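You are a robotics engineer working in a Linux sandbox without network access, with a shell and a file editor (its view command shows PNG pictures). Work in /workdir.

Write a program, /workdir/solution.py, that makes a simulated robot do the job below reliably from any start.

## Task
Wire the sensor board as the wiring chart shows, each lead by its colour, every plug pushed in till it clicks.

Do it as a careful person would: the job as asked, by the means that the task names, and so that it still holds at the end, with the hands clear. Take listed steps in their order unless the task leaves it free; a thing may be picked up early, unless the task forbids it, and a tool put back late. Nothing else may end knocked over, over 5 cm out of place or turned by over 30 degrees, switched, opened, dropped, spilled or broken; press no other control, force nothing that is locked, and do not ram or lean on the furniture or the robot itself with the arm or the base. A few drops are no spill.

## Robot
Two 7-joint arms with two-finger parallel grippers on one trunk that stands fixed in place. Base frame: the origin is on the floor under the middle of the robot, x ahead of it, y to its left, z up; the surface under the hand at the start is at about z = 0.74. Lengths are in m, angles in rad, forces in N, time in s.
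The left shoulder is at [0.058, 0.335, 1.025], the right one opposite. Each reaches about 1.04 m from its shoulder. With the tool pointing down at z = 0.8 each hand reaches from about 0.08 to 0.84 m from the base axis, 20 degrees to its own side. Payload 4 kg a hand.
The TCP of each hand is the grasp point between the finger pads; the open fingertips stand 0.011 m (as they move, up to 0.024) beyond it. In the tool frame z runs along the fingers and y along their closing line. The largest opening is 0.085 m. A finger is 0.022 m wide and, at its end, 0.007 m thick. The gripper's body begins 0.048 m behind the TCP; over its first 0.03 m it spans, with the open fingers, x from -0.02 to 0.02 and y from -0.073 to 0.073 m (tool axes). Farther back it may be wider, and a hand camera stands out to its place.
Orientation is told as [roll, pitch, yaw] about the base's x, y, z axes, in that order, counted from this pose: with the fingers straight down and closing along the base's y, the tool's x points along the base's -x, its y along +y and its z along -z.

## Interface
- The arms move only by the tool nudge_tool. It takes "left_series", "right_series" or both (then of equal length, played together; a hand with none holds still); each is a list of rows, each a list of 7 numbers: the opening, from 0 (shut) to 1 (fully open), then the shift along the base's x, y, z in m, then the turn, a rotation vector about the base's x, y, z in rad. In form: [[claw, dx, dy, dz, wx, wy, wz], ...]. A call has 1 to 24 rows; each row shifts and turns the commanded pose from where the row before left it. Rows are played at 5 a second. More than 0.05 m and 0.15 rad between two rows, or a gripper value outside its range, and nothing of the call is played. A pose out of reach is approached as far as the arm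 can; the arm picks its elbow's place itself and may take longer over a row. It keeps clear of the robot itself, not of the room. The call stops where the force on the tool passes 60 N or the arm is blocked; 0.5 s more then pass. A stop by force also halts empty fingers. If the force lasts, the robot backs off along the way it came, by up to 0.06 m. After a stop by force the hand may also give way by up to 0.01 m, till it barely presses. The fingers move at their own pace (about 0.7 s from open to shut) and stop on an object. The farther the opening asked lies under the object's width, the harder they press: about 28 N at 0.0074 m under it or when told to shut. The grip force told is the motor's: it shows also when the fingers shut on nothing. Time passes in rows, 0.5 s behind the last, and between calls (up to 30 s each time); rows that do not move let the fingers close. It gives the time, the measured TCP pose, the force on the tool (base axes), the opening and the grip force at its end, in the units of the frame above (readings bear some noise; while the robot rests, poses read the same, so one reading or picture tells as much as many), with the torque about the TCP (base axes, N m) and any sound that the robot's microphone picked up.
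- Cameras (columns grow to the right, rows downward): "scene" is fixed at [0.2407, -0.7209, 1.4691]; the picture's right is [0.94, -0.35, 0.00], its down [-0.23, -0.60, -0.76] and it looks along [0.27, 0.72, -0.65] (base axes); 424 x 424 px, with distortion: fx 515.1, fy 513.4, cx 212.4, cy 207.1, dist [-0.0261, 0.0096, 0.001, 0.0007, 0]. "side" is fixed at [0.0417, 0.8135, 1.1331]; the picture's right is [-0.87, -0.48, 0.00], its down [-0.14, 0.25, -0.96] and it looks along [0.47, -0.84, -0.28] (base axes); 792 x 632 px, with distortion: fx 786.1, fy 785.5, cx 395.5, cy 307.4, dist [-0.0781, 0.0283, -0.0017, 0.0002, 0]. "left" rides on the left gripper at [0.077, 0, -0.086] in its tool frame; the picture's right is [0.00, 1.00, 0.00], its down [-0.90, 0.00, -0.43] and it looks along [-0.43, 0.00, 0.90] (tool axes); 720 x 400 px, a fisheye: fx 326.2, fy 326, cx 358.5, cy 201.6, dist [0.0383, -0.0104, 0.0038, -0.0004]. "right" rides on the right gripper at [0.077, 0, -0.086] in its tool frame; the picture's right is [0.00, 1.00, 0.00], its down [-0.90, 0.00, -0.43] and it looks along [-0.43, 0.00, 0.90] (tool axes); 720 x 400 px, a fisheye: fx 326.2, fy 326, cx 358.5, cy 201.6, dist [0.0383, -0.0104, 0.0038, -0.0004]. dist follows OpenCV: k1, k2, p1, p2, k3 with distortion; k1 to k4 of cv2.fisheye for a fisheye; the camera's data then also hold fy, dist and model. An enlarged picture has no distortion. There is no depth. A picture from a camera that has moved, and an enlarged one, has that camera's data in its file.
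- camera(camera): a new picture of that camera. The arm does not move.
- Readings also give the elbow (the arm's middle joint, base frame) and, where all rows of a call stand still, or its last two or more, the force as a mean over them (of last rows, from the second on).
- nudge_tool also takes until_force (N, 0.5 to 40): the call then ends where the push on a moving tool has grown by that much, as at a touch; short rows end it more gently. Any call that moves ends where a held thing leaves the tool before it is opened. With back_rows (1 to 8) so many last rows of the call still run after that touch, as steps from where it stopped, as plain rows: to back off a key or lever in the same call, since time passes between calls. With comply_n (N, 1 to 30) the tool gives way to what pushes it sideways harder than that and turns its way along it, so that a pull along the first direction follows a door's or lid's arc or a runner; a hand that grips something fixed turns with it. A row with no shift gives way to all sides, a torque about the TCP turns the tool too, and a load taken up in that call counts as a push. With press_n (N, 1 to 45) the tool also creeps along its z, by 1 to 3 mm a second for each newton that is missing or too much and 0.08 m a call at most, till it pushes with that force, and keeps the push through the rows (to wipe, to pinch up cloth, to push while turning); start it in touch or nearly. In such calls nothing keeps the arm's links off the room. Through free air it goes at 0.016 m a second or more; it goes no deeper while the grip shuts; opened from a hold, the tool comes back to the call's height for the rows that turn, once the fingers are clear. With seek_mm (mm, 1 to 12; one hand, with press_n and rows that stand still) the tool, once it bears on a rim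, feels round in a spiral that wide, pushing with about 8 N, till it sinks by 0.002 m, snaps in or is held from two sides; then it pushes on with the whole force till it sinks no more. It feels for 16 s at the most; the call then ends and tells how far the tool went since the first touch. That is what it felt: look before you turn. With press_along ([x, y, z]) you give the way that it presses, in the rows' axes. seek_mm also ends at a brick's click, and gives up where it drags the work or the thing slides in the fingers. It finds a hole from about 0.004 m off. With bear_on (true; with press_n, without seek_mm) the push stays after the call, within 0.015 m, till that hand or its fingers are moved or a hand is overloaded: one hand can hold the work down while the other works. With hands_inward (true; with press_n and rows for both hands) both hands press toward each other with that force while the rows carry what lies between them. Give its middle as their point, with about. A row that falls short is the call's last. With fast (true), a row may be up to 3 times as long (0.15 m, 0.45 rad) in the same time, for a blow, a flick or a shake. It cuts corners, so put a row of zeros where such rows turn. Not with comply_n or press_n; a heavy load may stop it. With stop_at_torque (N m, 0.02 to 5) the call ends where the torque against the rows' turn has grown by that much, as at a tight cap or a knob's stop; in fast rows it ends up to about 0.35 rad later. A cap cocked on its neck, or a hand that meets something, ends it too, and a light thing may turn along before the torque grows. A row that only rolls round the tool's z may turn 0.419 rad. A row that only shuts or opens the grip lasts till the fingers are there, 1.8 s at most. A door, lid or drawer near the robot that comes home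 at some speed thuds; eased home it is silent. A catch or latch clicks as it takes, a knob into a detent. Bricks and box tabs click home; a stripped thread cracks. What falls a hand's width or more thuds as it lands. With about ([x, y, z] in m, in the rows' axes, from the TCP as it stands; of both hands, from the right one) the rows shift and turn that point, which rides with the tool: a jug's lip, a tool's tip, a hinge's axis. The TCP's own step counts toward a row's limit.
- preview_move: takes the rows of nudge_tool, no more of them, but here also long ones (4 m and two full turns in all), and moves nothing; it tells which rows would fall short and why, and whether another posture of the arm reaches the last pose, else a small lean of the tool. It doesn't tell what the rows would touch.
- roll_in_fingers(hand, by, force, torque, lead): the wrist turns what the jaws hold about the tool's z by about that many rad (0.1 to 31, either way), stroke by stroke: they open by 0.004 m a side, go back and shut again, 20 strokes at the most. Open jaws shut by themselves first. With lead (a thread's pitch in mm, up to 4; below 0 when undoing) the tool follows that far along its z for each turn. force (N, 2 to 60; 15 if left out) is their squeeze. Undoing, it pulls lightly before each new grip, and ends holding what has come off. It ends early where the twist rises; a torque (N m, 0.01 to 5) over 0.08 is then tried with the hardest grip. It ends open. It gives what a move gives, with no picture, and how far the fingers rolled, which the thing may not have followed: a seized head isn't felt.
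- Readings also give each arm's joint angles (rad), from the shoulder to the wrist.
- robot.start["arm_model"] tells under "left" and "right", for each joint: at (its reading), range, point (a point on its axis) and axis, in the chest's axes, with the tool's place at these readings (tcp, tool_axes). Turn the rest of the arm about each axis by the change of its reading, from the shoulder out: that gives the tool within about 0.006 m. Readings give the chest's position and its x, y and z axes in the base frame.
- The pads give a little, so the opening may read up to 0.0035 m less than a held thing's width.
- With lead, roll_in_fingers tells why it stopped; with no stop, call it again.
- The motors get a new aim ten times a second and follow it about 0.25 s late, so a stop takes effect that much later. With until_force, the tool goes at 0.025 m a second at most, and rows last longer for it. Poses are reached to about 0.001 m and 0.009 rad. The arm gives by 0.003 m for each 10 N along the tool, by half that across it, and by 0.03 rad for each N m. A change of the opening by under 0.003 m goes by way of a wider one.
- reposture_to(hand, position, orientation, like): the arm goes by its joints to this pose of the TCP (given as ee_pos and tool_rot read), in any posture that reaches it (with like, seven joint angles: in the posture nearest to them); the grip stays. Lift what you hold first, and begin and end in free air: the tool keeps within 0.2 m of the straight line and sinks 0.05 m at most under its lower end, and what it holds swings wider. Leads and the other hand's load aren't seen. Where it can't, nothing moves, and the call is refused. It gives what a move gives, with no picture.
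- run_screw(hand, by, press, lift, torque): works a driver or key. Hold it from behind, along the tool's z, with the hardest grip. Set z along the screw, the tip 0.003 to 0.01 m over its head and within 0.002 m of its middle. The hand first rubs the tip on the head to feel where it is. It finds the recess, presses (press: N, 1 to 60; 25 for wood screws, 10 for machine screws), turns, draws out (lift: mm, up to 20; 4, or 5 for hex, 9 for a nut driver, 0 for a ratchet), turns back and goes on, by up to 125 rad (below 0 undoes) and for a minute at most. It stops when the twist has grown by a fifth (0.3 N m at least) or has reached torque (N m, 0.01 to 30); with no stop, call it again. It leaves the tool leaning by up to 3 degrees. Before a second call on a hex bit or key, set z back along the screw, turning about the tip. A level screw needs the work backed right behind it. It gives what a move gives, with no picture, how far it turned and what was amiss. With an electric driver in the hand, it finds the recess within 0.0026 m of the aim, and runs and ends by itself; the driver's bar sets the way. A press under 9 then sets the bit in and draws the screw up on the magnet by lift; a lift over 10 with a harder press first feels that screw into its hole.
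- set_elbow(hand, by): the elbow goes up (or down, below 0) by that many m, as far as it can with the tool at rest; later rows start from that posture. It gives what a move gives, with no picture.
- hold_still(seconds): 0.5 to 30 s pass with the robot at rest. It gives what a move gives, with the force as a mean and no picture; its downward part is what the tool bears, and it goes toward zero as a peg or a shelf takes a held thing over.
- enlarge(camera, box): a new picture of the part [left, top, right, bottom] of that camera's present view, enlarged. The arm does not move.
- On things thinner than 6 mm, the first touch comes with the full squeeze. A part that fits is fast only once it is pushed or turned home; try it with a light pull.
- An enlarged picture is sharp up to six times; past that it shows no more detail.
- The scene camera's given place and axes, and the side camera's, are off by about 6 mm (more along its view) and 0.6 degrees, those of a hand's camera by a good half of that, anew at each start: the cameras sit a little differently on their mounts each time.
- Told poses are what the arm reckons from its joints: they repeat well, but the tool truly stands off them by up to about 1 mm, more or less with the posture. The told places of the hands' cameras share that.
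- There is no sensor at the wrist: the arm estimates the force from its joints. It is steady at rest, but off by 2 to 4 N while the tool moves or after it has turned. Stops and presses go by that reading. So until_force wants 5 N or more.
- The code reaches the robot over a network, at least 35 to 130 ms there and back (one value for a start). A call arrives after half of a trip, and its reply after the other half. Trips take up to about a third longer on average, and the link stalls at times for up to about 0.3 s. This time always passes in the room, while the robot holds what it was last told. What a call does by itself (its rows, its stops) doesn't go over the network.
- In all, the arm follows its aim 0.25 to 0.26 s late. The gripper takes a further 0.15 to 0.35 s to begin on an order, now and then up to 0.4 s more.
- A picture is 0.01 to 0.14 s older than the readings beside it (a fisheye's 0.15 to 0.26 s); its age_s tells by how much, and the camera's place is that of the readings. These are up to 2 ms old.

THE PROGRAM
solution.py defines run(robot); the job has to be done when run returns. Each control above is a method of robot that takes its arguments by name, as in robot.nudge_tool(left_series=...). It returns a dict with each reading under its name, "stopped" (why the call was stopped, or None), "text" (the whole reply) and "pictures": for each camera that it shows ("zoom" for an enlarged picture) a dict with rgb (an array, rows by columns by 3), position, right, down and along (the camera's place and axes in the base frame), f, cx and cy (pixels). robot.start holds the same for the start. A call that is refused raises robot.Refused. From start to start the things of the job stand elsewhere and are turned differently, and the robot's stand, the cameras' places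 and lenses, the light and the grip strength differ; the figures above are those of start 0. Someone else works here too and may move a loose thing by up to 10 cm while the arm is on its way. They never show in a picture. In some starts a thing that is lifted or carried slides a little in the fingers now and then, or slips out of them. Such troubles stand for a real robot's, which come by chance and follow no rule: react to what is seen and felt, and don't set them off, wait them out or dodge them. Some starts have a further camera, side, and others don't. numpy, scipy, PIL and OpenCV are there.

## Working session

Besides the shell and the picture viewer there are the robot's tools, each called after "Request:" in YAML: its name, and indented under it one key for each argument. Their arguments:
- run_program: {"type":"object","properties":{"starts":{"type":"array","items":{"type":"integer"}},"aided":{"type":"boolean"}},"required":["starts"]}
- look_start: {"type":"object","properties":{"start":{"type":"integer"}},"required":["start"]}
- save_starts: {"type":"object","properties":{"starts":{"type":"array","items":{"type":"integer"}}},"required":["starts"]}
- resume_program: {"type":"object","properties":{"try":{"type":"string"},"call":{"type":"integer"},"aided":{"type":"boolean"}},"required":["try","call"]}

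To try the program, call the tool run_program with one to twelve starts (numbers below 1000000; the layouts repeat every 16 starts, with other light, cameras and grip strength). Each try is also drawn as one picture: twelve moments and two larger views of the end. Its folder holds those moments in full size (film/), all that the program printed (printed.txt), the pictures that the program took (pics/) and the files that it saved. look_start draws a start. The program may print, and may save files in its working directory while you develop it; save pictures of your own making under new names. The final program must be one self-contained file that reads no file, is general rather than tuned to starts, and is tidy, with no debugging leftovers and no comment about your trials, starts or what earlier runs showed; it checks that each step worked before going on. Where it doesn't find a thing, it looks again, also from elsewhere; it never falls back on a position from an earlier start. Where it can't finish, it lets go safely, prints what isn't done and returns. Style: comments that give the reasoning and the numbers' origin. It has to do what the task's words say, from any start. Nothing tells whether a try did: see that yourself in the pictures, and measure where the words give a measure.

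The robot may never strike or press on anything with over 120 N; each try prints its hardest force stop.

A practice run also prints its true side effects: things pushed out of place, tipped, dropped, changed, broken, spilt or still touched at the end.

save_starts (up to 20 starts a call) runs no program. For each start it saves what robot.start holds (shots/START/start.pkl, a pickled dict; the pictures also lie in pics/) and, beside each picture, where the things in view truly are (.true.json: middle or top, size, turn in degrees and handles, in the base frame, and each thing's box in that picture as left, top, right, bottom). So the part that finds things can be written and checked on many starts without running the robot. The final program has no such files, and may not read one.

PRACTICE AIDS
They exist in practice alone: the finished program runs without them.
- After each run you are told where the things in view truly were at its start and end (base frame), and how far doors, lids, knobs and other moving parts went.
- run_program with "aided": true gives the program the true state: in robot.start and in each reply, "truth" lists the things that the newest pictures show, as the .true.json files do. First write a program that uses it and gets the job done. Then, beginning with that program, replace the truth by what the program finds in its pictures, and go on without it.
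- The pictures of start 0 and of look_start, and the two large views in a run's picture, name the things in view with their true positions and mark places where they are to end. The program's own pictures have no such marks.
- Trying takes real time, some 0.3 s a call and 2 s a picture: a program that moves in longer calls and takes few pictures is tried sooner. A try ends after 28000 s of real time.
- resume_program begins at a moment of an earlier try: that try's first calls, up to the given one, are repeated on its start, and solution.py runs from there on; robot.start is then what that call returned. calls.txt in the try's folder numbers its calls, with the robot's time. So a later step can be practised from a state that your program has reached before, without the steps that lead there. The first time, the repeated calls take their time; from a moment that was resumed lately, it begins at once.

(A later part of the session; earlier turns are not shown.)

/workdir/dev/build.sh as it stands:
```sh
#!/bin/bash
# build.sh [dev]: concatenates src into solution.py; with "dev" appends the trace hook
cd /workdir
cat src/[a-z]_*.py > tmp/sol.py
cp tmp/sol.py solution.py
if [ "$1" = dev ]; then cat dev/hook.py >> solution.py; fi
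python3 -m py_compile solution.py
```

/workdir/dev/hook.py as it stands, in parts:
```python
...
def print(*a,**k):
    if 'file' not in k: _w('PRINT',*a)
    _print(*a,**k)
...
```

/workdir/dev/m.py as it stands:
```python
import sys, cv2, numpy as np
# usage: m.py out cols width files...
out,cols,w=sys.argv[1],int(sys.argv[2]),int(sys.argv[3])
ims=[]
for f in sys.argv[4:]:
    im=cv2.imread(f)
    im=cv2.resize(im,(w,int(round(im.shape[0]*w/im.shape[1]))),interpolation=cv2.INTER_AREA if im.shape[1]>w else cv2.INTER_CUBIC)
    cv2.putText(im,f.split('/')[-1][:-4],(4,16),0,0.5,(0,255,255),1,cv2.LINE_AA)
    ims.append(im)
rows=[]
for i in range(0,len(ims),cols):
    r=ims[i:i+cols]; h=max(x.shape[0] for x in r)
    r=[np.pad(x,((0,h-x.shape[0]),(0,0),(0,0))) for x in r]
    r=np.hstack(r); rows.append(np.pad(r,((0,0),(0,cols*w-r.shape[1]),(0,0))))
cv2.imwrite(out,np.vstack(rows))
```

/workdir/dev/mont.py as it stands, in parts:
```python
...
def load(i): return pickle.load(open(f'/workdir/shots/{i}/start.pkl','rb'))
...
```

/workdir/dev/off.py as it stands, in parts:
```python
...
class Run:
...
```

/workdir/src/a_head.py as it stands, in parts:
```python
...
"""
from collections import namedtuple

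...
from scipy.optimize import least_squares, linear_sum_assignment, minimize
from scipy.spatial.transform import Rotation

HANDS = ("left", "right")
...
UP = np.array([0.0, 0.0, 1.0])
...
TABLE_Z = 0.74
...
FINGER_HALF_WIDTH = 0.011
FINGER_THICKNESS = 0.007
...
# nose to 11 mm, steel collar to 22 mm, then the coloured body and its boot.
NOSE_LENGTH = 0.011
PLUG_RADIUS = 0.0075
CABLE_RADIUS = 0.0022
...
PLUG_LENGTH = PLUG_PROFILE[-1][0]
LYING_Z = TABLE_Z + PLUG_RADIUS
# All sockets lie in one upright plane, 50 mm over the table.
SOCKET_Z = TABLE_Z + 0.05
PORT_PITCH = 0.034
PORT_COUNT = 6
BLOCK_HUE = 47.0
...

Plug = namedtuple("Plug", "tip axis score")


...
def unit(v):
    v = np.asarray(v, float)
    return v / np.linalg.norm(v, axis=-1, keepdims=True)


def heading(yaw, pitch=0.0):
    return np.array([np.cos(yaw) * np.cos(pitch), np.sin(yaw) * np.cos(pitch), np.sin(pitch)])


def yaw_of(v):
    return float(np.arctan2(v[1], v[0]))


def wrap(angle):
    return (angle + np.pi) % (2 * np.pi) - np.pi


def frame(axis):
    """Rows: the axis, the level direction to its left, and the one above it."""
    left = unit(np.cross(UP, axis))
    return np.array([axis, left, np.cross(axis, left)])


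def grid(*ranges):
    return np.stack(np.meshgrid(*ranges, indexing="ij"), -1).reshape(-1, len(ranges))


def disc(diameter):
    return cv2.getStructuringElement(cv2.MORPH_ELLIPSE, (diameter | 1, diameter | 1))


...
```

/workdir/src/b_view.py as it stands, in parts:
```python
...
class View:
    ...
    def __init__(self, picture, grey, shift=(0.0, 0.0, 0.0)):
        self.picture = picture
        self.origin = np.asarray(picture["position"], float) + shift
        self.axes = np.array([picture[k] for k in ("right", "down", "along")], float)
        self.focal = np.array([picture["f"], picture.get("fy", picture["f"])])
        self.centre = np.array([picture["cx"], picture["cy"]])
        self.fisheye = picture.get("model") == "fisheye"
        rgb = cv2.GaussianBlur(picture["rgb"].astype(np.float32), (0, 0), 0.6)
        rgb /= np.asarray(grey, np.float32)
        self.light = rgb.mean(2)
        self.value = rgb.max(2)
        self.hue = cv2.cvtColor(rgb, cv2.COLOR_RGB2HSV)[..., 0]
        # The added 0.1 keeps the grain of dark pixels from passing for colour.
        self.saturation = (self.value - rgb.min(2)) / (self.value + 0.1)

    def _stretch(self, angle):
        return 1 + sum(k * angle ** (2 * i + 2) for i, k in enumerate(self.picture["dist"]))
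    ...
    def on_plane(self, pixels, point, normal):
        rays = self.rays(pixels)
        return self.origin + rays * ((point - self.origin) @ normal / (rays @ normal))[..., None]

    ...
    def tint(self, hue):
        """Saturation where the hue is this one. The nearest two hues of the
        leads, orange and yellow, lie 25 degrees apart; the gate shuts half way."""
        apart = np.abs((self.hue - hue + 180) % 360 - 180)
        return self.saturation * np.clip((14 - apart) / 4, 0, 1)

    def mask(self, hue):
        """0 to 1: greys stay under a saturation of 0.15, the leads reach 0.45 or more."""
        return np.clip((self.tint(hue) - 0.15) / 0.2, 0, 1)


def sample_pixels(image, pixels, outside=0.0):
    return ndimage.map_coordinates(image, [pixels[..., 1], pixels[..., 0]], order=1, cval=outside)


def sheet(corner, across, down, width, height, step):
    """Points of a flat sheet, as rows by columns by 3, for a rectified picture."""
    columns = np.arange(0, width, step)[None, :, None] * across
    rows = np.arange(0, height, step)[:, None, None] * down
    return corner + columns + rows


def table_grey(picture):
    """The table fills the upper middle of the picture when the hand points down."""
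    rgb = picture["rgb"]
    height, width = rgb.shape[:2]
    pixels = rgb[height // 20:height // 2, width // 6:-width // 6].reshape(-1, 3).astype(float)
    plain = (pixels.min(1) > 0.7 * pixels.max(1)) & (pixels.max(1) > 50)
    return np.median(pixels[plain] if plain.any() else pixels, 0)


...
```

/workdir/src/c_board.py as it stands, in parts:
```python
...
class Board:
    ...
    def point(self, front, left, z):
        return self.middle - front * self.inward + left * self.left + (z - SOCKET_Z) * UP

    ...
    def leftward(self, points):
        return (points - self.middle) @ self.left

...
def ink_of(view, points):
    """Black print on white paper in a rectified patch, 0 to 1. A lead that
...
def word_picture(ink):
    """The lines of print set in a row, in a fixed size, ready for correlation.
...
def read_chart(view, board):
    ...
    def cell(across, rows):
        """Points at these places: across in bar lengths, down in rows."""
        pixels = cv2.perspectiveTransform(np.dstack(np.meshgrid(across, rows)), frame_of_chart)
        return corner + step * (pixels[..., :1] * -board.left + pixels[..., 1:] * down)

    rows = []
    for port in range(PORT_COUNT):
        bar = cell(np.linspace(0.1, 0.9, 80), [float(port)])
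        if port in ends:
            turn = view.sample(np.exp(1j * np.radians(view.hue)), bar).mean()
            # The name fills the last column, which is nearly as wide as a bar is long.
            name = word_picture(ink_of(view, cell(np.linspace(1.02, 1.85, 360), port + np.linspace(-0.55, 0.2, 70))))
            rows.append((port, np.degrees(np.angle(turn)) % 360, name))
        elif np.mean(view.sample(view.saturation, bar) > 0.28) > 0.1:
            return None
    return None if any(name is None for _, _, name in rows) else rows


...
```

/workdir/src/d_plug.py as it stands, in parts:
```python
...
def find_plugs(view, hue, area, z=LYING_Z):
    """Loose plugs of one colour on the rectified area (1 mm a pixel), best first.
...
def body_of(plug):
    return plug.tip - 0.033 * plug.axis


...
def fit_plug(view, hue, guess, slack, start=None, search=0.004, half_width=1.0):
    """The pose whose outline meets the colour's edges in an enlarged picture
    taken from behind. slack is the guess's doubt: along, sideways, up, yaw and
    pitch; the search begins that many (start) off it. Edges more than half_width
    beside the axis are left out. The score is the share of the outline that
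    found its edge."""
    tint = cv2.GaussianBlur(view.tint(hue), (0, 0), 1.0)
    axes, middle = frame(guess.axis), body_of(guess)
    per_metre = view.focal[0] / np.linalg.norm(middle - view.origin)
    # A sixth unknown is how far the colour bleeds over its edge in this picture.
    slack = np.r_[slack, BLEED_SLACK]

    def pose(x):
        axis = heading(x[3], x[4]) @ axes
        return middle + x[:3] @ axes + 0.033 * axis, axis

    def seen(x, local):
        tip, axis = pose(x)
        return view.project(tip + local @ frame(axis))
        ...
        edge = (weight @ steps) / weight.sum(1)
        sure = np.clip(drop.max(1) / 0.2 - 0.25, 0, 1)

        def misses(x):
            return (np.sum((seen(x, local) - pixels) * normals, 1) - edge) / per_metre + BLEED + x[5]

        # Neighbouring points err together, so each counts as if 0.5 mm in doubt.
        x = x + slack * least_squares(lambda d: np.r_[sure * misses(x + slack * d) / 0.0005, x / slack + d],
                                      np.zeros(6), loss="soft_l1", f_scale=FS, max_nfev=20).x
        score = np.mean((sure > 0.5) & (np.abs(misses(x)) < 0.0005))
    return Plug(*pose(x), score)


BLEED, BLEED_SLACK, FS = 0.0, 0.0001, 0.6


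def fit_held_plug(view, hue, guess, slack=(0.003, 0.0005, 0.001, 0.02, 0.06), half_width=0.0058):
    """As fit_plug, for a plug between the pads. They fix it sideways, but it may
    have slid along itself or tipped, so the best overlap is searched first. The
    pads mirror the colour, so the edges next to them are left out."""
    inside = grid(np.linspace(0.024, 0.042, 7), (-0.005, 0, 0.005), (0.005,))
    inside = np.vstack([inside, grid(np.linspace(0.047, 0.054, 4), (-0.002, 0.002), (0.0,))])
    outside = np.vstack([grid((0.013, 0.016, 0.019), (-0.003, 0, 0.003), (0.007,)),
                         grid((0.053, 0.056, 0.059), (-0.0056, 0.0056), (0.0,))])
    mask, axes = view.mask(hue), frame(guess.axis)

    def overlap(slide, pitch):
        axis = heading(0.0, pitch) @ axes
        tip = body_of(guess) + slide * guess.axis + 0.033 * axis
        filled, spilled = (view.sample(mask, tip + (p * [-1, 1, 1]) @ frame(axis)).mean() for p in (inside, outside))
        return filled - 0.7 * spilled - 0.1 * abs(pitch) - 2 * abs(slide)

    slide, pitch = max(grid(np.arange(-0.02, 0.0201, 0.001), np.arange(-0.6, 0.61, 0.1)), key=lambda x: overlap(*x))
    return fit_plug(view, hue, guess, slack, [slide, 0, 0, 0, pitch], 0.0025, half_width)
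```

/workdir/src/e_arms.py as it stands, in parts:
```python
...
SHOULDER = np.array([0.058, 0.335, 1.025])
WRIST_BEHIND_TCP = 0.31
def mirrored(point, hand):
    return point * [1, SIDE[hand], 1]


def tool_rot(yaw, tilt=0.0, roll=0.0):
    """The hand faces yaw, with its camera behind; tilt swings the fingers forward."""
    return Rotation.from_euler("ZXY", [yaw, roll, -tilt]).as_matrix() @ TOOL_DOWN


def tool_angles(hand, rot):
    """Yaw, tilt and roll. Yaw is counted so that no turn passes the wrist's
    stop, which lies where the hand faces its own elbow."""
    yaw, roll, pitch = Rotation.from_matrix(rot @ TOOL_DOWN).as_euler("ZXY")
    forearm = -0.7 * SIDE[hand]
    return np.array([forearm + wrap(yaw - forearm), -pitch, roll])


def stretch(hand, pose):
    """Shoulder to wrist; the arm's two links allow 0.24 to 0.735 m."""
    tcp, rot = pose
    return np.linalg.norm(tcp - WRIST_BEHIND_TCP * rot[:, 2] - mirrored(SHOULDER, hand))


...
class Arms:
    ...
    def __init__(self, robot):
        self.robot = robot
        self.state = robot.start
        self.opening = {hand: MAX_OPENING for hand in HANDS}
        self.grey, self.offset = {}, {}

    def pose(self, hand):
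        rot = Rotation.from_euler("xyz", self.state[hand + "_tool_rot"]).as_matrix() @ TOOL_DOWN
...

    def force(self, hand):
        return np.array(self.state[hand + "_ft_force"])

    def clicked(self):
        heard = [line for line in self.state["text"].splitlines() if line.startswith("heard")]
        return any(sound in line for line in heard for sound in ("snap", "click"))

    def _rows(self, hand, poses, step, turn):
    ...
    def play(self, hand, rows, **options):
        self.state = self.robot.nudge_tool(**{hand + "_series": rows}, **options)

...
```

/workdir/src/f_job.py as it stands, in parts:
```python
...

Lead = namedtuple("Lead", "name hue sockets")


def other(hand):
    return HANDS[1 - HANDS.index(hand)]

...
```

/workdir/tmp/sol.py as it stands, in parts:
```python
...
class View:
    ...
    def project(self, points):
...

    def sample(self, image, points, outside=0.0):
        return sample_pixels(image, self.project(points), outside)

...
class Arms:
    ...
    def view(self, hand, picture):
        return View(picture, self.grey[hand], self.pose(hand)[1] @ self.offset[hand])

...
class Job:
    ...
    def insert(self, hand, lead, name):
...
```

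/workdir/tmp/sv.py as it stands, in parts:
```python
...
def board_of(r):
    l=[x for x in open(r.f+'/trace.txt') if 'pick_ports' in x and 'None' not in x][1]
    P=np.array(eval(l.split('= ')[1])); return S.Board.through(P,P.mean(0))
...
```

```bash
cd /workdir && python3 - <<'EOF'
s=open('src/c_board.py').read()
s=s.replace('''            name = word_picture(ink_of(view, cell(np.linspace(1.02, 1.85, 360), port + np.linspace(-0.55, 0.2, 70))))
            rows.append((port, np.degrees(np.angle(turn)) % 360, name))
''','''            print_area = cell(np.linspace(1.02, 1.85, 360), port + np.linspace(-0.55, 0.2, 70))
            name = word_picture(ink_of(view, print_area)) if view.shows(print_area).all() else None
            rows.append((port, np.degrees(np.angle(turn)) % 360, name))
''')
open('src/c_board.py','w').write(s)
s=open('src/b_view.py').read()
s=s.replace('''    def sample(self, image''','''    def shows(self, points):
        pixels = self.project(points)
        return np.all((pixels >= 0) & (pixels <= np.array(self.light.shape[::-1]) - 1), -1)

    def sample(self, image''')
open('src/b_view.py','w').write(s)
EOF
dev/build.sh dev && python3 tmp/sv.py 011_start13 011_start23| cut -c1-110
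cat > tmp/t9.py <<'EOF'
import sys; sys.path.insert(0,'/workdir/tmp')
from sv import *
from sol import *
for name in runs:
    r=Run(name+'/'); b=board_of(r); k=int(name.split('start')[1])%16
    seen={}
    for f in glob.glob(f'/workdir/shots/{k}/pics/*.true.json'):
        for t in json.load(open(f))['things']:
            if 'plug' in t['name']: seen[tuple(t['centre'])]=t['name'][:1]
    print(k,np.round(b.middle[:2],3),'yaw %.3f'%b.yaw,' '.join(f'{n}{(b.middle[0]-c[0])*1000:.0f}/{(c[1]-b.middle[1])*1000:.0f}' for c,n in sorted(seen.items(),key=lambda x:-x[0][0])))
EOF
python3 tmp/t9.py; python3 dev/m.py tmp/m.png 2 720 $(ls runs/010_start8/pics/*[lt].png runs/010_start8/pics/*ft.png | sort -u| tail -2)  $(ls runs/010_start6/pics/*t.png | tail -2)
```

```text
011_start13 CNone C5 CNone CNone | n5 [0.93 0.96 0.99 0.95 0.74] w0.19 | n5 [0.06 0.15 0.21 0.96 0.7 ] w0.16 |
011_start23 C5 | n5 [0.75 0.96 0.96 0.94 0.8 ] w0.24
1 [ 0.709 -0.102] yaw 0.004 o56/-114 b66/89 o94/-90 b102/110 y162/37 y202/49 p213/-184 p253/-198 g254/110 g293/96
2 [0.708 0.   ] yaw 0.000 b85/96 o86/-48 o125/-35 b126/109 y174/85 p182/-133 y214/82 g224/200 p251/-153 g263/183
3 [ 0.607 -0.   ] yaw 0.002 o36/-87 b51/167 o75/-71 b90/140 y158/38 y198/23 p213/-151 p254/-147 g256/171 g291/192
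4 [0.611 0.05 ] yaw -0.004 b47/147 o51/-83 b76/165 o93/-83 y162/46 y206/39 p224/-121 g256/110 p265/-130 g297/119
5 [0.71 0.  ] yaw -0.005 b50/112 o60/-117 b89/98 o102/-121 y171/29 y210/13 p227/-140 g252/115 p267/-128 g293/128
6 [ 0.61 -0.  ] yaw 0.006 b53/119 o56/-55 b92/133 o97/-65 y152/41 y193/29 p219/-58 p259/-73 g271/175 g308/154
8 [ 0.709 -0.05 ] yaw -0.006 b36/139 o52/-91 b68/123 o87/-113 y145/98 y191/112 p240/-123 g270/175 p279/-107 g308/204
9 [0.61 0.  ] yaw -0.000 b65/73 o69/-198 b104/86 o108/-182 y158/66 y196/83 p199/-7 p240/3 g247/116 g289/114
11 [ 0.611 -0.049] yaw -0.009 b57/94 o76/-52 b92/117 o115/-40 y142/158 y177/151 p231/-118 g263/123 p272/-123 g299/144
12 [ 0.558 -0.049] yaw 0.009 o49/-88 o82/-114 b113/58 y138/189 b150/38 y180/182 p201/-60 p241/-48 g246/201 g285/185
13 [ 0.659 -0.051] yaw -0.003 b55/16 b96/27 o131/-101 y168/12 o173/-103 y207/30 p210/-191 p252/-192 g264/90 g303/107
14 [ 0.609 -0.049] yaw -0.007 o26/-162 b30/88 o68/-165 b71/99 y177/-2 p200/-124 y219/-6 p235/-101 g248/118 g290/121
15 [ 0.659 -0.1  ] yaw 0.000 o32/-19 b46/120 o74/-20 b81/140 y157/52 y199/60 p244/-72 g272/115 p286/-75 g314/114
0 [0.559 0.002] yaw -0.002 b112/93 o138/-69 b145/62 y147/173 o177/-85 y196/178 g242/80 p249/-7 g284/82 p290/-16
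7 [0.609 0.05 ] yaw 0.002 b66/61 o82/-176 b108/64 o108/-160 y165/84 y206/75 p208/-16 p248/-29 g262/226 g299/185
10 [0.658 0.05 ] yaw 0.005 o85/-80 b91/38 o123/-66 b129/41 y180/63 y216/66 g231/160 p255/-90 g272/148 p292/-110
```

View /workdir/tmp/m.png

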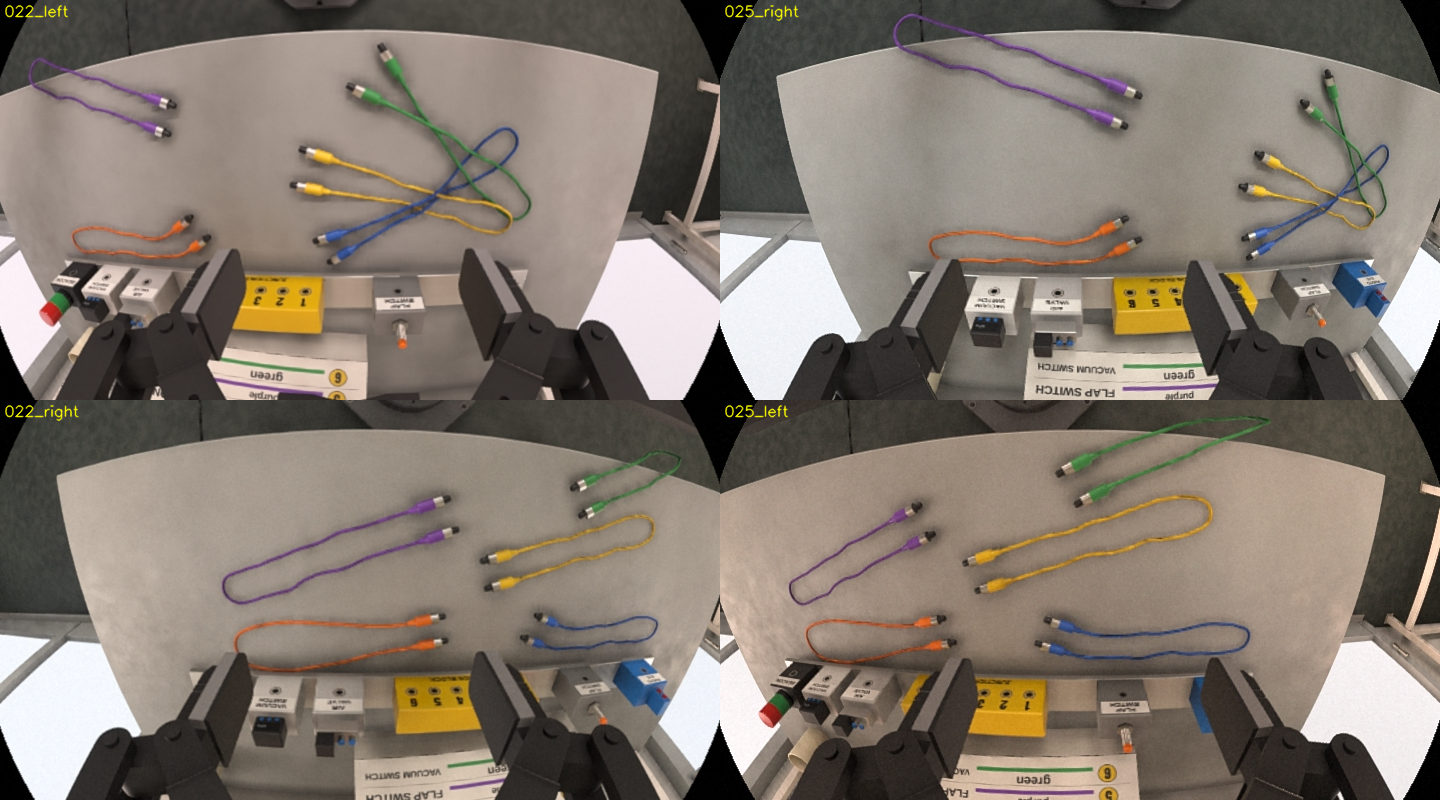

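```bash
cd /workdir
cat > solution.py <<'EOF'
import numpy as np
def run(robot):
    def p(tag,r): 
        print(tag,round(r['time'],1),r['left_ee_pos'],r['left_ft_force'],r['left_opening'],[l[:170] for l in r['text'].split('\n') if not l.startswith(('time','left_','right_','chest','taken'))])
    p('start',robot.start)
    for i in range(7):
        r=robot.nudge_tool(left_series=[[0,-0.003,0,0,0,0,0]]+[[0]*7]*2); p('pull',r)
    r=robot.nudge_tool(left_series=[[0,-0.01,0,0,0,0,0],[0,0,0.002,0.0025,0,0,0]]+[[0]*7]*2); p('off',r)
    robot.camera(camera='left')
    r=robot.nudge_tool(left_series=[[0,0.004,0,0,0,0,0]]*9,until_force=22); p('push',r)
    r=robot.nudge_tool(left_series=[[0,-0.003,0,0,0,0,0]]); p('back',r)
    r=robot.nudge_tool(left_series=[[0]*7]*3,press_n=20,seek_mm=4,press_along=[1,0,0]); p('seek',r)
    robot.camera(camera='left')
EOF
```

```text
(no output)
```

Request:
resume_program:
  try: "runs/008_start0"
  call: 30

```text
start 0: the program ran to its end; ended at 108 s after 13 calls; force stops 0; side effects: sensor blue lead b is still touched; picture: runs/012_start0/film.png
truly, at the start (base frame, m): yellow lead middle [0.434, 0.34, 0.743]; yellow plug middle [0.363, 0.18, 0.748], turned -178.0 degrees; yellow plug middle [0.412, 0.175, 0.748], turned -160.0 degrees; purple lead middle [0.323, -0.176, 0.743]; purple plug middle [0.269, -0.014, 0.747], turned -169.0 degrees; purple plug middle [0.31, -0.005, 0.747], turned -169.0 degrees; blue lead middle [0.386, 0.241, 0.745]; blue plug middle [0.414, 0.064, 0.747], turned 12.0 degrees; blue plug middle [0.447, 0.095, 0.747], turned 4.0 degrees; green lead middle [0.305, 0.252, 0.743]; green plug middle [0.275, 0.084, 0.747], turned 177.0 degrees; green plug middle [0.317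, 0.082, 0.747], turned 177.0 degrees; orange lead middle [0.464, -0.233, 0.743]; orange plug middle [0.382, -0.083, 0.747], turned -159.0 degrees; orange plug middle [0.421, -0.067, 0.747], turned -159.0 degrees; wiring chart middle [0.805, -0.035, 0.903], turned -92.0 degrees
truly, at the end (base frame, m): yellow lead middle [0.425, 0.336, 0.744]; yellow plug middle [0.361, 0.18, 0.748], turned 164.0 degrees; yellow plug middle [0.402, 0.165, 0.748], turned -9.0 degrees; purple lead middle [0.323, -0.176, 0.743]; purple plug middle [0.269, -0.014, 0.747], turned -169.0 degrees; purple plug middle [0.31, -0.005, 0.747], turned -169.0 degrees; blue lead middle [0.414, 0.2, 0.751]; blue plug middle [0.417, 0.05, 0.748], turned 22.0 degrees; blue plug middle [0.533, 0.086, 0.794], turned 157.0 degrees; green lead middle [0.305, 0.252, 0.743]; green plug middle [0.275, 0.084, 0.747], turned 177.0 degrees; green plug middle [0.317, 0.082, 0.747], turned 177.0 degrees; orange lead middle [0.464, -0.233, 0.743]; orange plug middle [0.382, -0.083, 0.747], turned -159.0 degrees; orange plug middle [0.421, -0.067, 0.747], turned -159.0 degrees; wiring chart middle [0.805, -0.035, 0.903], turned -92.0 degrees
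start 76.3 [0.5343, 0.0852, 0.8086] [0.6, -0.8, -3.2] 0.0149 ["left joints allow a turn about the tool's z of: [4.538, -2.443]", 'heard: snap', "stopped in row 9 (left hand): the force on the tool changed by as much as was asked; the commanded pose now lies on the row's line, as far along as the tool got"]
pull 77.5 [0.5338, 0.0851, 0.8082] [7.0, -3.3, -8.2] 0.0149 ["left joints allow a turn about the tool's z of: [4.538, -2.443]"]
pull 78.8 [0.5327, 0.0851, 0.8081] [10.3, -3.4, -8.0] 0.0149 ["left joints allow a turn about the tool's z of: [4.538, -2.443]"]
pull 80.0 [0.5249, 0.0851, 0.8084] [1.3, -1.1, -5.8] 0.0149 ["left joints allow a turn about the tool's z of: [4.538, -2.443]", 'heard: pop']
pull 81.2 [0.5222, 0.0849, 0.8106] [-0.4, -2.1, -0.2] 0.0149 ["left joints allow a turn about the tool's z of: [4.538, -2.443]"]
pull 82.5 [0.519, 0.0852, 0.8104] [-0.1, -0.6, -0.7] 0.0149 ["left joints allow a turn about the tool's z of: [4.538, -2.443]"]
pull 83.7 [0.5162, 0.085, 0.81] [1.2, -0.1, -1.2] 0.0149 ["left joints allow a turn about the tool's z of: [4.538, -2.443]"]
pull 84.9 [0.5131, 0.0847, 0.8108] [3.3, -1.5, -2.3] 0.0149 ["left joints allow a turn about the tool's z of: [4.538, -2.443]"]
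off 86.4 [0.503, 0.0869, 0.8128] [1.5, -0.2, -1.3] 0.0149 ["left joints allow a turn about the tool's z of: [4.538, -2.443]"]
push 89.2 [0.5245, 0.0868, 0.8121] [-2.7, -0.1, -0.5] 0.0149 ["left joints allow a turn about the tool's z of: [4.538, -2.443]", "stopped in row 9 (left hand): the force on the tool changed by as much as was asked; the commanded pose now lies on the row's line, as far along as the tool got"]
back 90.0 [0.5223, 0.0872, 0.8129] [-0.3, -0.2, -0.9] 0.0149 ["left joints allow a turn about the tool's z of: [4.538, -2.443]"]
seek 107.4 [0.5246, 0.0867, 0.813] [-9.3, -2.0, 0.3] 0.0149 ["left joints allow a turn about the tool's z of: [4.538, -2.443]", 'the left tool went since the first touch: [0.0002, -0.0003, -0.0001]']
```

```bash
cd /workdir
git init -q 2>/dev/null; mkdir -p old && cp -r src old/src_v1 && mv src/e_arms.py src/f_arms.py && rm src/f_job.py && python3 - <<'EOF'
s=open('src/d_plug.py').read()
s=s.replace('''BLEED, BLEED_SLACK, FS = 0.0, 0.0001, 0.6


def fit_held_plug(view, hue, guess, slack=(0.003, 0.0005, 0.001, 0.02, 0.06), half_width=0.0058):''','''def fit_lying_plug(view, hue, guess):
    """The plug that lies within 35 mm of the guess, or None."""
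    near = [p for p in find_plugs(view, hue, square(body_of(guess), 0.04)) if p.axis @ guess.axis > 0.8]
    if not near:
        return None
    rough = min(near, key=lambda p: np.linalg.norm(body_of(p) - body_of(guess)))
    plug = fit_plug(view, hue, rough, (0.005, 0.004, 0.002, 0.2, 0.06))
    if plug.score < 0.55:
        return None
    # Height and pitch are in doubt by 0.8 mm and 0.025 rad; a plug within three
    # times that of lying flat does lie flat.
    if abs(body_of(plug)[2] - LYING_Z) < 0.0025 and abs(plug.axis[2]) < 0.075:
        axis = heading(yaw_of(plug.axis))
        body = view.on_plane(view.project(body_of(plug)), LYING_Z * UP, UP)
        return Plug(body + BODY_AT * axis, axis, plug.score)
    return plug


def fit_held_plug(view, hue, guess):''')
s=s.replace("return fit_plug(view, hue, guess, slack, [slide, 0, 0, 0, pitch], 0.0025, half_width)","return fit_plug(view, hue, guess, (0.003, 0.0005, 0.001, 0.02, 0.06), [slide, 0, 0, 0, pitch], 0.0025, 0.0058)")
s=s.replace('''    # A sixth unknown is how far the colour bleeds over its edge in this picture.
    slack = np.r_[slack, BLEED_SLACK]''','''    # A sixth unknown is how far the colour bleeds over its edge: 0.06 mm or so.
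    slack = np.r_[slack, 0.00007]''')
s=s.replace("+ BLEED + x[5]","+ 0.00006 + x[5]").replace("f_scale=FS","f_scale=0.6").replace("0.033 *","BODY_AT *")
open('src/d_plug.py','w').write(s)

h=open('src/a_head.py').read()
h=h.replace('''NOSE_LENGTH = 0.011
''','').replace('''LYING_Z = TABLE_Z + PLUG_RADIUS
''','''BODY_AT = 0.033
LYING_Z = TABLE_Z + PLUG_RADIUS
CABLE_Z = TABLE_Z + CABLE_RADIUS
# The shortest cable, boot to boot. It holds its plug out for about 70 mm.
CABLE_LENGTH = 0.54
STIFF_LENGTH = PLUG_LENGTH + 0.07
''').replace('''PORT_PITCH = 0.034
''','''SEATED_DEPTH = 0.014
PORT_PITCH = 0.034
''').replace('''Plug = namedtuple("Plug", "tip axis score")
''','''Lead = namedtuple("Lead", "name hue sockets")
Plug = namedtuple("Plug", "tip axis score")
# A place to take hold of a lead; axis and slack lead along it to the plug's tip.
Handle = namedtuple("Handle", "point axis radius slack")
''').replace("from scipy.spatial.transform","from scipy.sparse.csgraph import dijkstra\nfrom scipy.spatial.transform").replace("from collections import namedtuple","from collections import Counter, namedtuple\nfrom functools import partial")
h=h.replace('''def wrap(angle):''','''def excess(value):
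    return np.maximum(value, 0.0)


def wrap(angle):''')
open('src/a_head.py','w').write(h)

v=open('src/b_view.py').read()
v=v.replace('''def table_grey(picture):''','''def square(middle, half):
    """A level sheet round a point, at 1 mm a pixel."""
    return sheet(middle - [half, half, 0], [1, 0, 0], [0, 1, 0], 2 * half, 2 * half, 0.001)


def table_grey(picture):''')
v=v.replace('''        return np.clip((self.tint(hue) - 0.15) / 0.2, 0, 1)
''','''        if hue not in self.masks:
            self.masks[hue] = np.clip((self.tint(hue) - 0.15) / 0.2, 0, 1)
        return self.masks[hue]
''').replace('''(self.value + 0.1)
''','''(self.value + 0.1)
        self.masks = {}
''')
open('src/b_view.py','w').write(v)

a=open('src/f_arms.py').read()
a=a.replace('''def stretch(hand, pose):
    """Shoulder to wrist; the arm's two links allow 0.24 to 0.735 m."""
    tcp, rot = pose
    return np.linalg.norm(tcp - WRIST_BEHIND_TCP * rot[:, 2] - mirrored(SHOULDER, hand))
''','''def strain_at(hand, wrist, yaw):
    """0 for an easy pose, 1 to 2 near the arm's limits, more beyond them. From
    shoulder to wrist the two links allow 0.24 to 0.735 m; the hand can face up
    to 2.9 rad away from its arm's bearing."""
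    arm = wrist - mirrored(SHOULDER, hand)
    length = np.linalg.norm(arm, axis=-1)
    twist = np.abs(wrap(yaw - np.arctan2(arm[..., 1], arm[..., 0])))
    return (12 * excess(length - 0.64) + 300 * excess(length - 0.72)
            + 12 * excess(0.33 - length) + 1.5 * excess(twist - 2.3))


def strain(hand, pose):
    tcp, rot = pose
    return strain_at(hand, tcp - WRIST_BEHIND_TCP * rot[:, 2], tool_angles(hand, rot)[0])


def other(hand):
    return HANDS[1 - HANDS.index(hand)]
''')
a=a.replace('''    def clicked(self):
        heard = [line for line in self.state["text"].splitlines() if line.startswith("heard")]
        return any(sound in line for line in heard for sound in ("snap", "click"))
''','''    def heard(self, *sounds):
        """Whether one of these sounds came since it was last asked for."""
        matches = [line for line in self.sounds if any(sound in line for sound in sounds)]
        self.sounds = [line for line in self.sounds if line not in matches]
        return bool(matches)

    def _note(self, reply):
        self.sounds += [line for line in reply["text"].splitlines() if line.startswith("heard")]
        return reply
''').replace('''    def force(self, hand):
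        return np.array(self.state[hand + "_ft_force"])

''','').replace('''        self.grey, self.offset = {}, {}
''','''        self.grey, self.offset = {}, {}
        self.sounds = []
''').replace('''self.state = self.robot.nudge_tool(**{hand + "_series": rows}, **options)''','''self.state = self._note(self.robot.nudge_tool(**{hand + "_series": rows}, **options))''')
open('src/f_arms.py','w').write(a)
EOF
cat > src/e_table.py <<'EOF'


# ---------------------------------------------------------------- the table

def cable_points(view, hue, area):
    """Points some 4 mm apart on the middle line of one lead in the rectified
    area (1 mm a pixel), and the line's direction at each."""
    sigma = 2.5
    mask = view.sample(view.mask(hue), area)
    rr, rc, cc = (sigma ** 2 * ndimage.gaussian_filter(mask, sigma, order=o) for o in ((2, 0), (1, 1), (0, 2)))
    # The curvature across a well seen cable is 0.48; a quarter of that will do.
    ridge = (np.hypot(2 * rc, cc - rr) - rr - cc) / 2
    angle = np.arctan2(*(cv2.GaussianBlur(part, (0, 0), 3.0) for part in (2 * rc, cc - rr))) / 2
    rows, columns = np.nonzero(ridge > 0.12)
    pixels, angle = np.c_[columns, rows], angle[rows, columns]
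    across = np.c_[-np.sin(angle), np.cos(angle)]
    crest = np.flatnonzero(np.all([ridge[rows, columns] >= sample_pixels(ridge, pixels + s * across) for s in (-1, 1)], 0))
    kept = crest[np.unique(pixels[crest] // 4, axis=0, return_index=True)[1]]
    sides = unit([area[0, 1] - area[0, 0], area[1, 0] - area[0, 0]])
    return area[rows[kept], columns[kept]], np.c_[np.cos(angle[kept]), np.sin(angle[kept])] @ sides


def follow(points, axes, start):
    """Along the cable from the point nearest the start: the points reached, the
    way there and the direction onward. Only a straight line bridges a gap, such
    as that under another lead, so it does not jump to the strand alongside."""
    apart = points[None] - points[:, None]
    length = np.linalg.norm(apart, axis=2)
    in_line = np.abs(np.einsum("ijk,ik->ij", apart, axes)) / np.maximum(length, 1e-9)
    joined = (length < 0.04) & (np.minimum(in_line, in_line.T) > np.where(length < 0.009, 0.5, 0.9))
    first = np.linalg.norm(points - start, axis=1).argmin()
    way, before = dijkstra(length * joined, indices=first, return_predecessors=True)
    reached = before >= 0
    onward = np.sign(np.sum((points - points[before * reached]) * axes, 1))[:, None] * axes
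    return points[reached], way[reached] + np.linalg.norm(points[first] - start), onward[reached]


def spine(plug):
    return plug.tip - np.arange(0.002, PLUG_LENGTH, 0.004)[:, None] * plug.axis


def handle_on(plug, at):
    return Handle(plug.tip - at * plug.axis, plug.axis, PLUG_RADIUS, at)


def opening_for(handle):
    """3.5 mm a side for a plug, which is measured to 1 mm; 5 mm for a wavy cable."""
    return 0.022 if handle.radius == PLUG_RADIUS else 0.0145


def on_table(view, points):
    """The table reads about 1 and its shadows 0.6; the floor is far darker."""
    return view.sample(view.light, points) > 0.5


class Table:
    """What a picture from over each half of the table shows of the leads."""

    def __init__(self, views, board, leads):
        self.views, self.board, self.leads = views, board, leads
        # From the rail's edge to beyond the table's, and 0.2 m past the rail's ends.
        self.area = sheet(board.point(0.42, 0.65, CABLE_Z), -board.left, board.inward, 1.3, 0.405, 0.001)
        self.plugs = {lead: self._loose_plugs(lead) for lead in leads}

    def _aside(self, view, points):
        return np.abs(self.board.leftward(points) - self.board.leftward(view.origin))

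    def view_of(self, point):
        return min(self.views, key=lambda view: self._aside(view, point))

    def _loose_plugs(self, lead):
        found = []
        for view in self.views:
            # Beyond 50 degrees to the side a plug is too distorted to tell.
            columns = self._aside(view, self.area[0]) < 1.2 * (view.origin[2] - TABLE_Z)
            for plug in find_plugs(view, lead.hue, self.area[:, columns]):
                # One that hangs over the edge has the floor round it.
                if on_table(view, square(body_of(plug), 0.025)).mean() > 0.4:
                    found.append((plug.score - 0.3 * self._aside(view, plug.tip), plug))
        kept = []
        for _, plug in sorted(found, key=lambda f: -f[0]):
            if all(np.linalg.norm(body_of(plug) - body_of(p)) > 0.014 for p in kept):
                kept.append(plug)
        return kept[:2]

    def shows_seated(self, lead, socket):
        """Whether the lead's colour stands before the socket, where body and boot should be."""
        points = socket - np.linspace(0.02, 0.036, 9)[:, None] * self.board.inward
        return any(view.sample(cv2.dilate(view.mask(lead.hue), disc(3)), points).mean() > 0.4 for view in self.views)

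    def clutter(self, lead, handle, own_plug, view=None):
        """The area of other things where the fingers come down and close, in
        units of what may be grain or doubt: over 1 the place is taken."""
        view = view or self.view_of(handle.point)
        axes, outer = frame(heading(yaw_of(handle.axis))), opening_for(handle) / 2 + FINGER_THICKNESS
        for plug in (p for plugs in self.plugs.values() for p in plugs if p is not own_plug):
            # Up at a plug's height the finger is some 4 mm thicker.
            along, aside, _ = np.abs((spine(plug)[:-3] - handle.point) @ axes.T).T
            if np.any((along < FINGER_HALF_WIDTH + PLUG_RADIUS) & (aside < outer + 0.003 + PLUG_RADIUS)):
                return 10.0
        along = np.arange(-FINGER_HALF_WIDTH - 0.001, FINGER_HALF_WIDTH + 0.0015, 0.001)
        aside = np.arange(-outer - 0.001, outer + 0.0015, 0.001)
        foot = np.r_[handle.point[:2], 0.0] + grid(along, aside) @ axes[:2]
        points = foot + np.array([CABLE_Z, TABLE_Z + 0.009])[:, None, None] * UP
        # The lead's own colour counts only where the handle itself cannot be what is seen.
        distance = np.linalg.norm(handle.point - view.origin)
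        beside = np.abs(unit(np.cross(points - view.origin, handle.axis)) @ (handle.point - view.origin))
        apart = beside > max(handle.radius, 0.004) + 0.0015 + 0.005 * distance
        taken = [view.sample(view.mask(each.hue), points) * (apart if each is lead else 1) for each in self.leads]
        return np.sum(np.max(taken, (0, 1)) > 0.5) / (40 * distance)

    def room(self, points):
        """How far these points are from any lead and from the table's edge."""
        area = self.area[::2, ::2]
        free = [on_table(view, area) & (view.sample(view.saturation, area) < 0.25) for view in self.views]
        nearer = self._aside(self.views[0], area) < self._aside(self.views[1], area)
        distance = 0.002 * ndimage.distance_transform_edt(np.where(nearer, *free))
        return sample_pixels(distance, (points - area[0, 0]) @ np.array([-self.board.left, self.board.inward]).T / 0.002)

    def handles(self, lead, plug, anchor):
        """Where to take hold to move this plug, and where its tip is. A plug that
        is not seen (None) is taken to lie on beyond the cable's far end."""
        middle = body_of(plug) if plug else self._middle(lead)
        view = self.view_of(middle)
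        points, axes = cable_points(view, lead.hue, self.area)
        for each in self.plugs[lead]:
            clear = np.linalg.norm(points[:, None] - spine(each), axis=2).min(1) > 0.009
            points, axes = points[clear], axes[clear]
        handles = [handle_on(plug, at) for at in (0.033, 0.025, 0.017, 0.04)] if plug else []
        if len(points) < 5:
            return handles, middle
        if plug:
            points, way, onward = follow(points, axes, plug.tip - (PLUG_LENGTH + 0.005) * plug.axis)
            slack, toward, end = way + PLUG_LENGTH + 0.005, -onward, plug.tip
        else:
            known = [p.tip - PLUG_LENGTH * p.axis for p in self.plugs[lead]]
            start = anchor if anchor is not None else (known + [points[self.board.front(points).argmin()]])[0]
            points, way, toward = follow(points, axes, view.on_plane(view.project(start), CABLE_Z * UP, UP))
            if len(points) == 0:
                return handles, middle
            slack = max(CABLE_LENGTH, way.max()) - way + PLUG_LENGTH
            end = points[way.argmax()] + slack.min() * toward[way.argmax()]
        # The pads stay behind the boot, and on the table.
        good = (slack > PLUG_LENGTH + FINGER_HALF_WIDTH) & (self.board.front(points) > 0.03)
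        good &= np.array([on_table(view, square(point, 0.015)).mean() > 0.7 for point in points], bool)
        return handles + [Handle(p, a, CABLE_RADIUS, s) for p, a, s in zip(points[good], toward[good], slack[good])], end

    def _middle(self, lead):
        weight = sum(view.sample(view.mask(lead.hue), self.area[::3, ::3]) for view in self.views) + 1e-9
        return np.average(self.area[::3, ::3].reshape(-1, 3), 0, weight.ravel())
EOF
cat > src/g_grip.py <<'EOF'


# ---------------------------------------------------------------- grips

# The fingers lean forward by 11 degrees: that keeps the gripper's body 9 mm or
# more off the devices and the beacon's lamp when the plug is home.
TILT = 0.19
# With nearly shut fingers the tips end 23.5 mm beyond the TCP.
FINGERTIP = 0.0235
# The pads' middle takes the plug on its coloured body, this far behind the tip.
GRIPS_AT = (0.034, 0.031, 0.038)
# Openings that pass a plug by 2.5 mm a side, and that just hold it without a squeeze.
NARROW, CAGE = 0.02, 0.0155
# The board's outline as (top, how far it stands out): rail, faces, parts on top.
BOARD_STEPS = ((TABLE_Z + 0.015, 0.015), (TABLE_Z + 0.095, 0.0), (TABLE_Z + 0.175, -0.012))


def hand_outline(opening):
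    """Points of the gripper in its tool frame. Fingers and links are given as
    sections (z, half size in x, half size in y), as seen in pictures of it."""
    half = opening / 2
    sections = np.array([(-0.085, 0.02, 0.05), (-0.06, 0.02, 0.0615 + 0.28 * half), (-0.035, 0.02, 0.046 + 0.6 * half),
                         (-0.012, 0.014, half + 0.029), (0.0155, FINGER_HALF_WIDTH, half + 0.013),
                         (FINGERTIP, FINGER_HALF_WIDTH, half + FINGER_THICKNESS)])
    fingers = grid(np.linspace(-1, 1, 5), np.linspace(-1, 1, 11), np.r_[sections[:, 0], np.arange(-0.08, 0.02, 0.005)])
    for column in (0, 1):
        fingers[:, column] *= np.interp(fingers[:, 2], sections[:, 0], sections[:, column + 1])
    body = [0.044 * heading(turn) + z * UP for turn in np.arange(0, 6.28, 0.26) for z in (-0.085, -0.12, -0.16)]
    return np.vstack([fingers, body, grid((0.06, 0.08, 0.1), (-0.017, 0.0, 0.017), (-0.075, -0.095, -0.115))])


def grip_pose(handle, tilt=0.0, roll=0.0, opening=0.0, gap=0.0):
    """The pads' middle line runs through the handle, and the lowest corner of
    the fingertips ends gap over the table."""
    rot = tool_rot(yaw_of(handle.axis), tilt, roll)
    lowest = np.abs(rot[2]) @ [FINGER_HALF_WIDTH, opening / 2 + FINGER_THICKNESS, FINGERTIP]
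    return handle.point + (TABLE_Z + gap + lowest - handle.point[2]) / rot[2, 2] * rot[:, 2], rot


def plug_grip(handle):
    """The grip for plugging in. A nose that points up adds to the hand's tilt."""
    return grip_pose(handle, TILT + excess(handle.axis[2]), gap=0.0012)


def plug_at(handle):
    return Plug(handle.point + handle.slack * handle.axis, handle.axis, 1.0)


def into_tool(plug, pose):
    tcp, rot = pose
    return Plug((plug.tip - tcp) @ rot, plug.axis @ rot, plug.score)


def out_of_tool(held, pose):
    tcp, rot = pose
    return Plug(tcp + rot @ held.tip, rot @ held.axis, held.score)


def holding_pose(held, tip, yaw, roll=0.0):
    """The pose that puts the held plug level, facing yaw, with its tip there."""
    rot = tool_rot(yaw, TILT, roll)
    rot = Rotation.align_vectors([heading(yaw)], [rot @ held.axis])[0].as_matrix() @ rot
    return tip - rot @ held.tip, rot


def clearance(board, seated, pose, opening):
    """How far a hand that comes straight down to this pose stays off the board
    and off the plugs in the seated sockets."""
    tcp, rot = pose
    points = tcp + hand_outline(opening) @ rot.T
    front, left, z = board.front(points), board.leftward(points), points[:, 2]
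    gaps = [np.where(z < top, front - out, 1.0) for top, out in BOARD_STEPS]
    for socket in seated:
        beside = np.maximum(np.abs(left - board.leftward(socket)) - PLUG_RADIUS, front - PLUG_LENGTH + SEATED_DEPTH)
        gaps.append(np.where(z < SOCKET_Z + PLUG_RADIUS + 0.003, beside, 1.0))
    return np.min(gaps)


def way_in(board, seated, handle):
    """The poses that bring the fingers round a lying plug, last the grip, and
    the plug's handle by then; or None. The knuckles need 70 mm beside a plug.
    Nearer the board the hand leans away from it, slides the plug out between
    loose fingers, and then stands up straight."""
    if clearance(board, seated, plug_grip(handle), opening_for(handle)) > 0.004:
        return [plug_grip(handle)], handle
    left = frame(handle.axis)[1]
    side = np.sign(left @ board.inward)
    # Beyond a lean of 0.5 the upper finger no longer gets behind the plug.
    for roll in side * np.arange(0.1, 0.51, 0.05):
        down = grip_pose(handle, 0.0, roll, NARROW, 0.0005)
        if clearance(board, seated, down, NARROW) > 0.002:
            for slide in np.arange(0.005, 0.1, 0.005):
                moved = handle._replace(point=handle.point - side * slide * left)
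                poses = [grip_pose(h, 0.0, roll, CAGE, 0.0005) for h in (handle, moved)] + [plug_grip(moved)]
                if all(clearance(board, seated, pose, CAGE) > 0.006 for pose in poses[1:]):
                    return [down] + poses, moved
    return None
EOF
```

```text
(no output)
```

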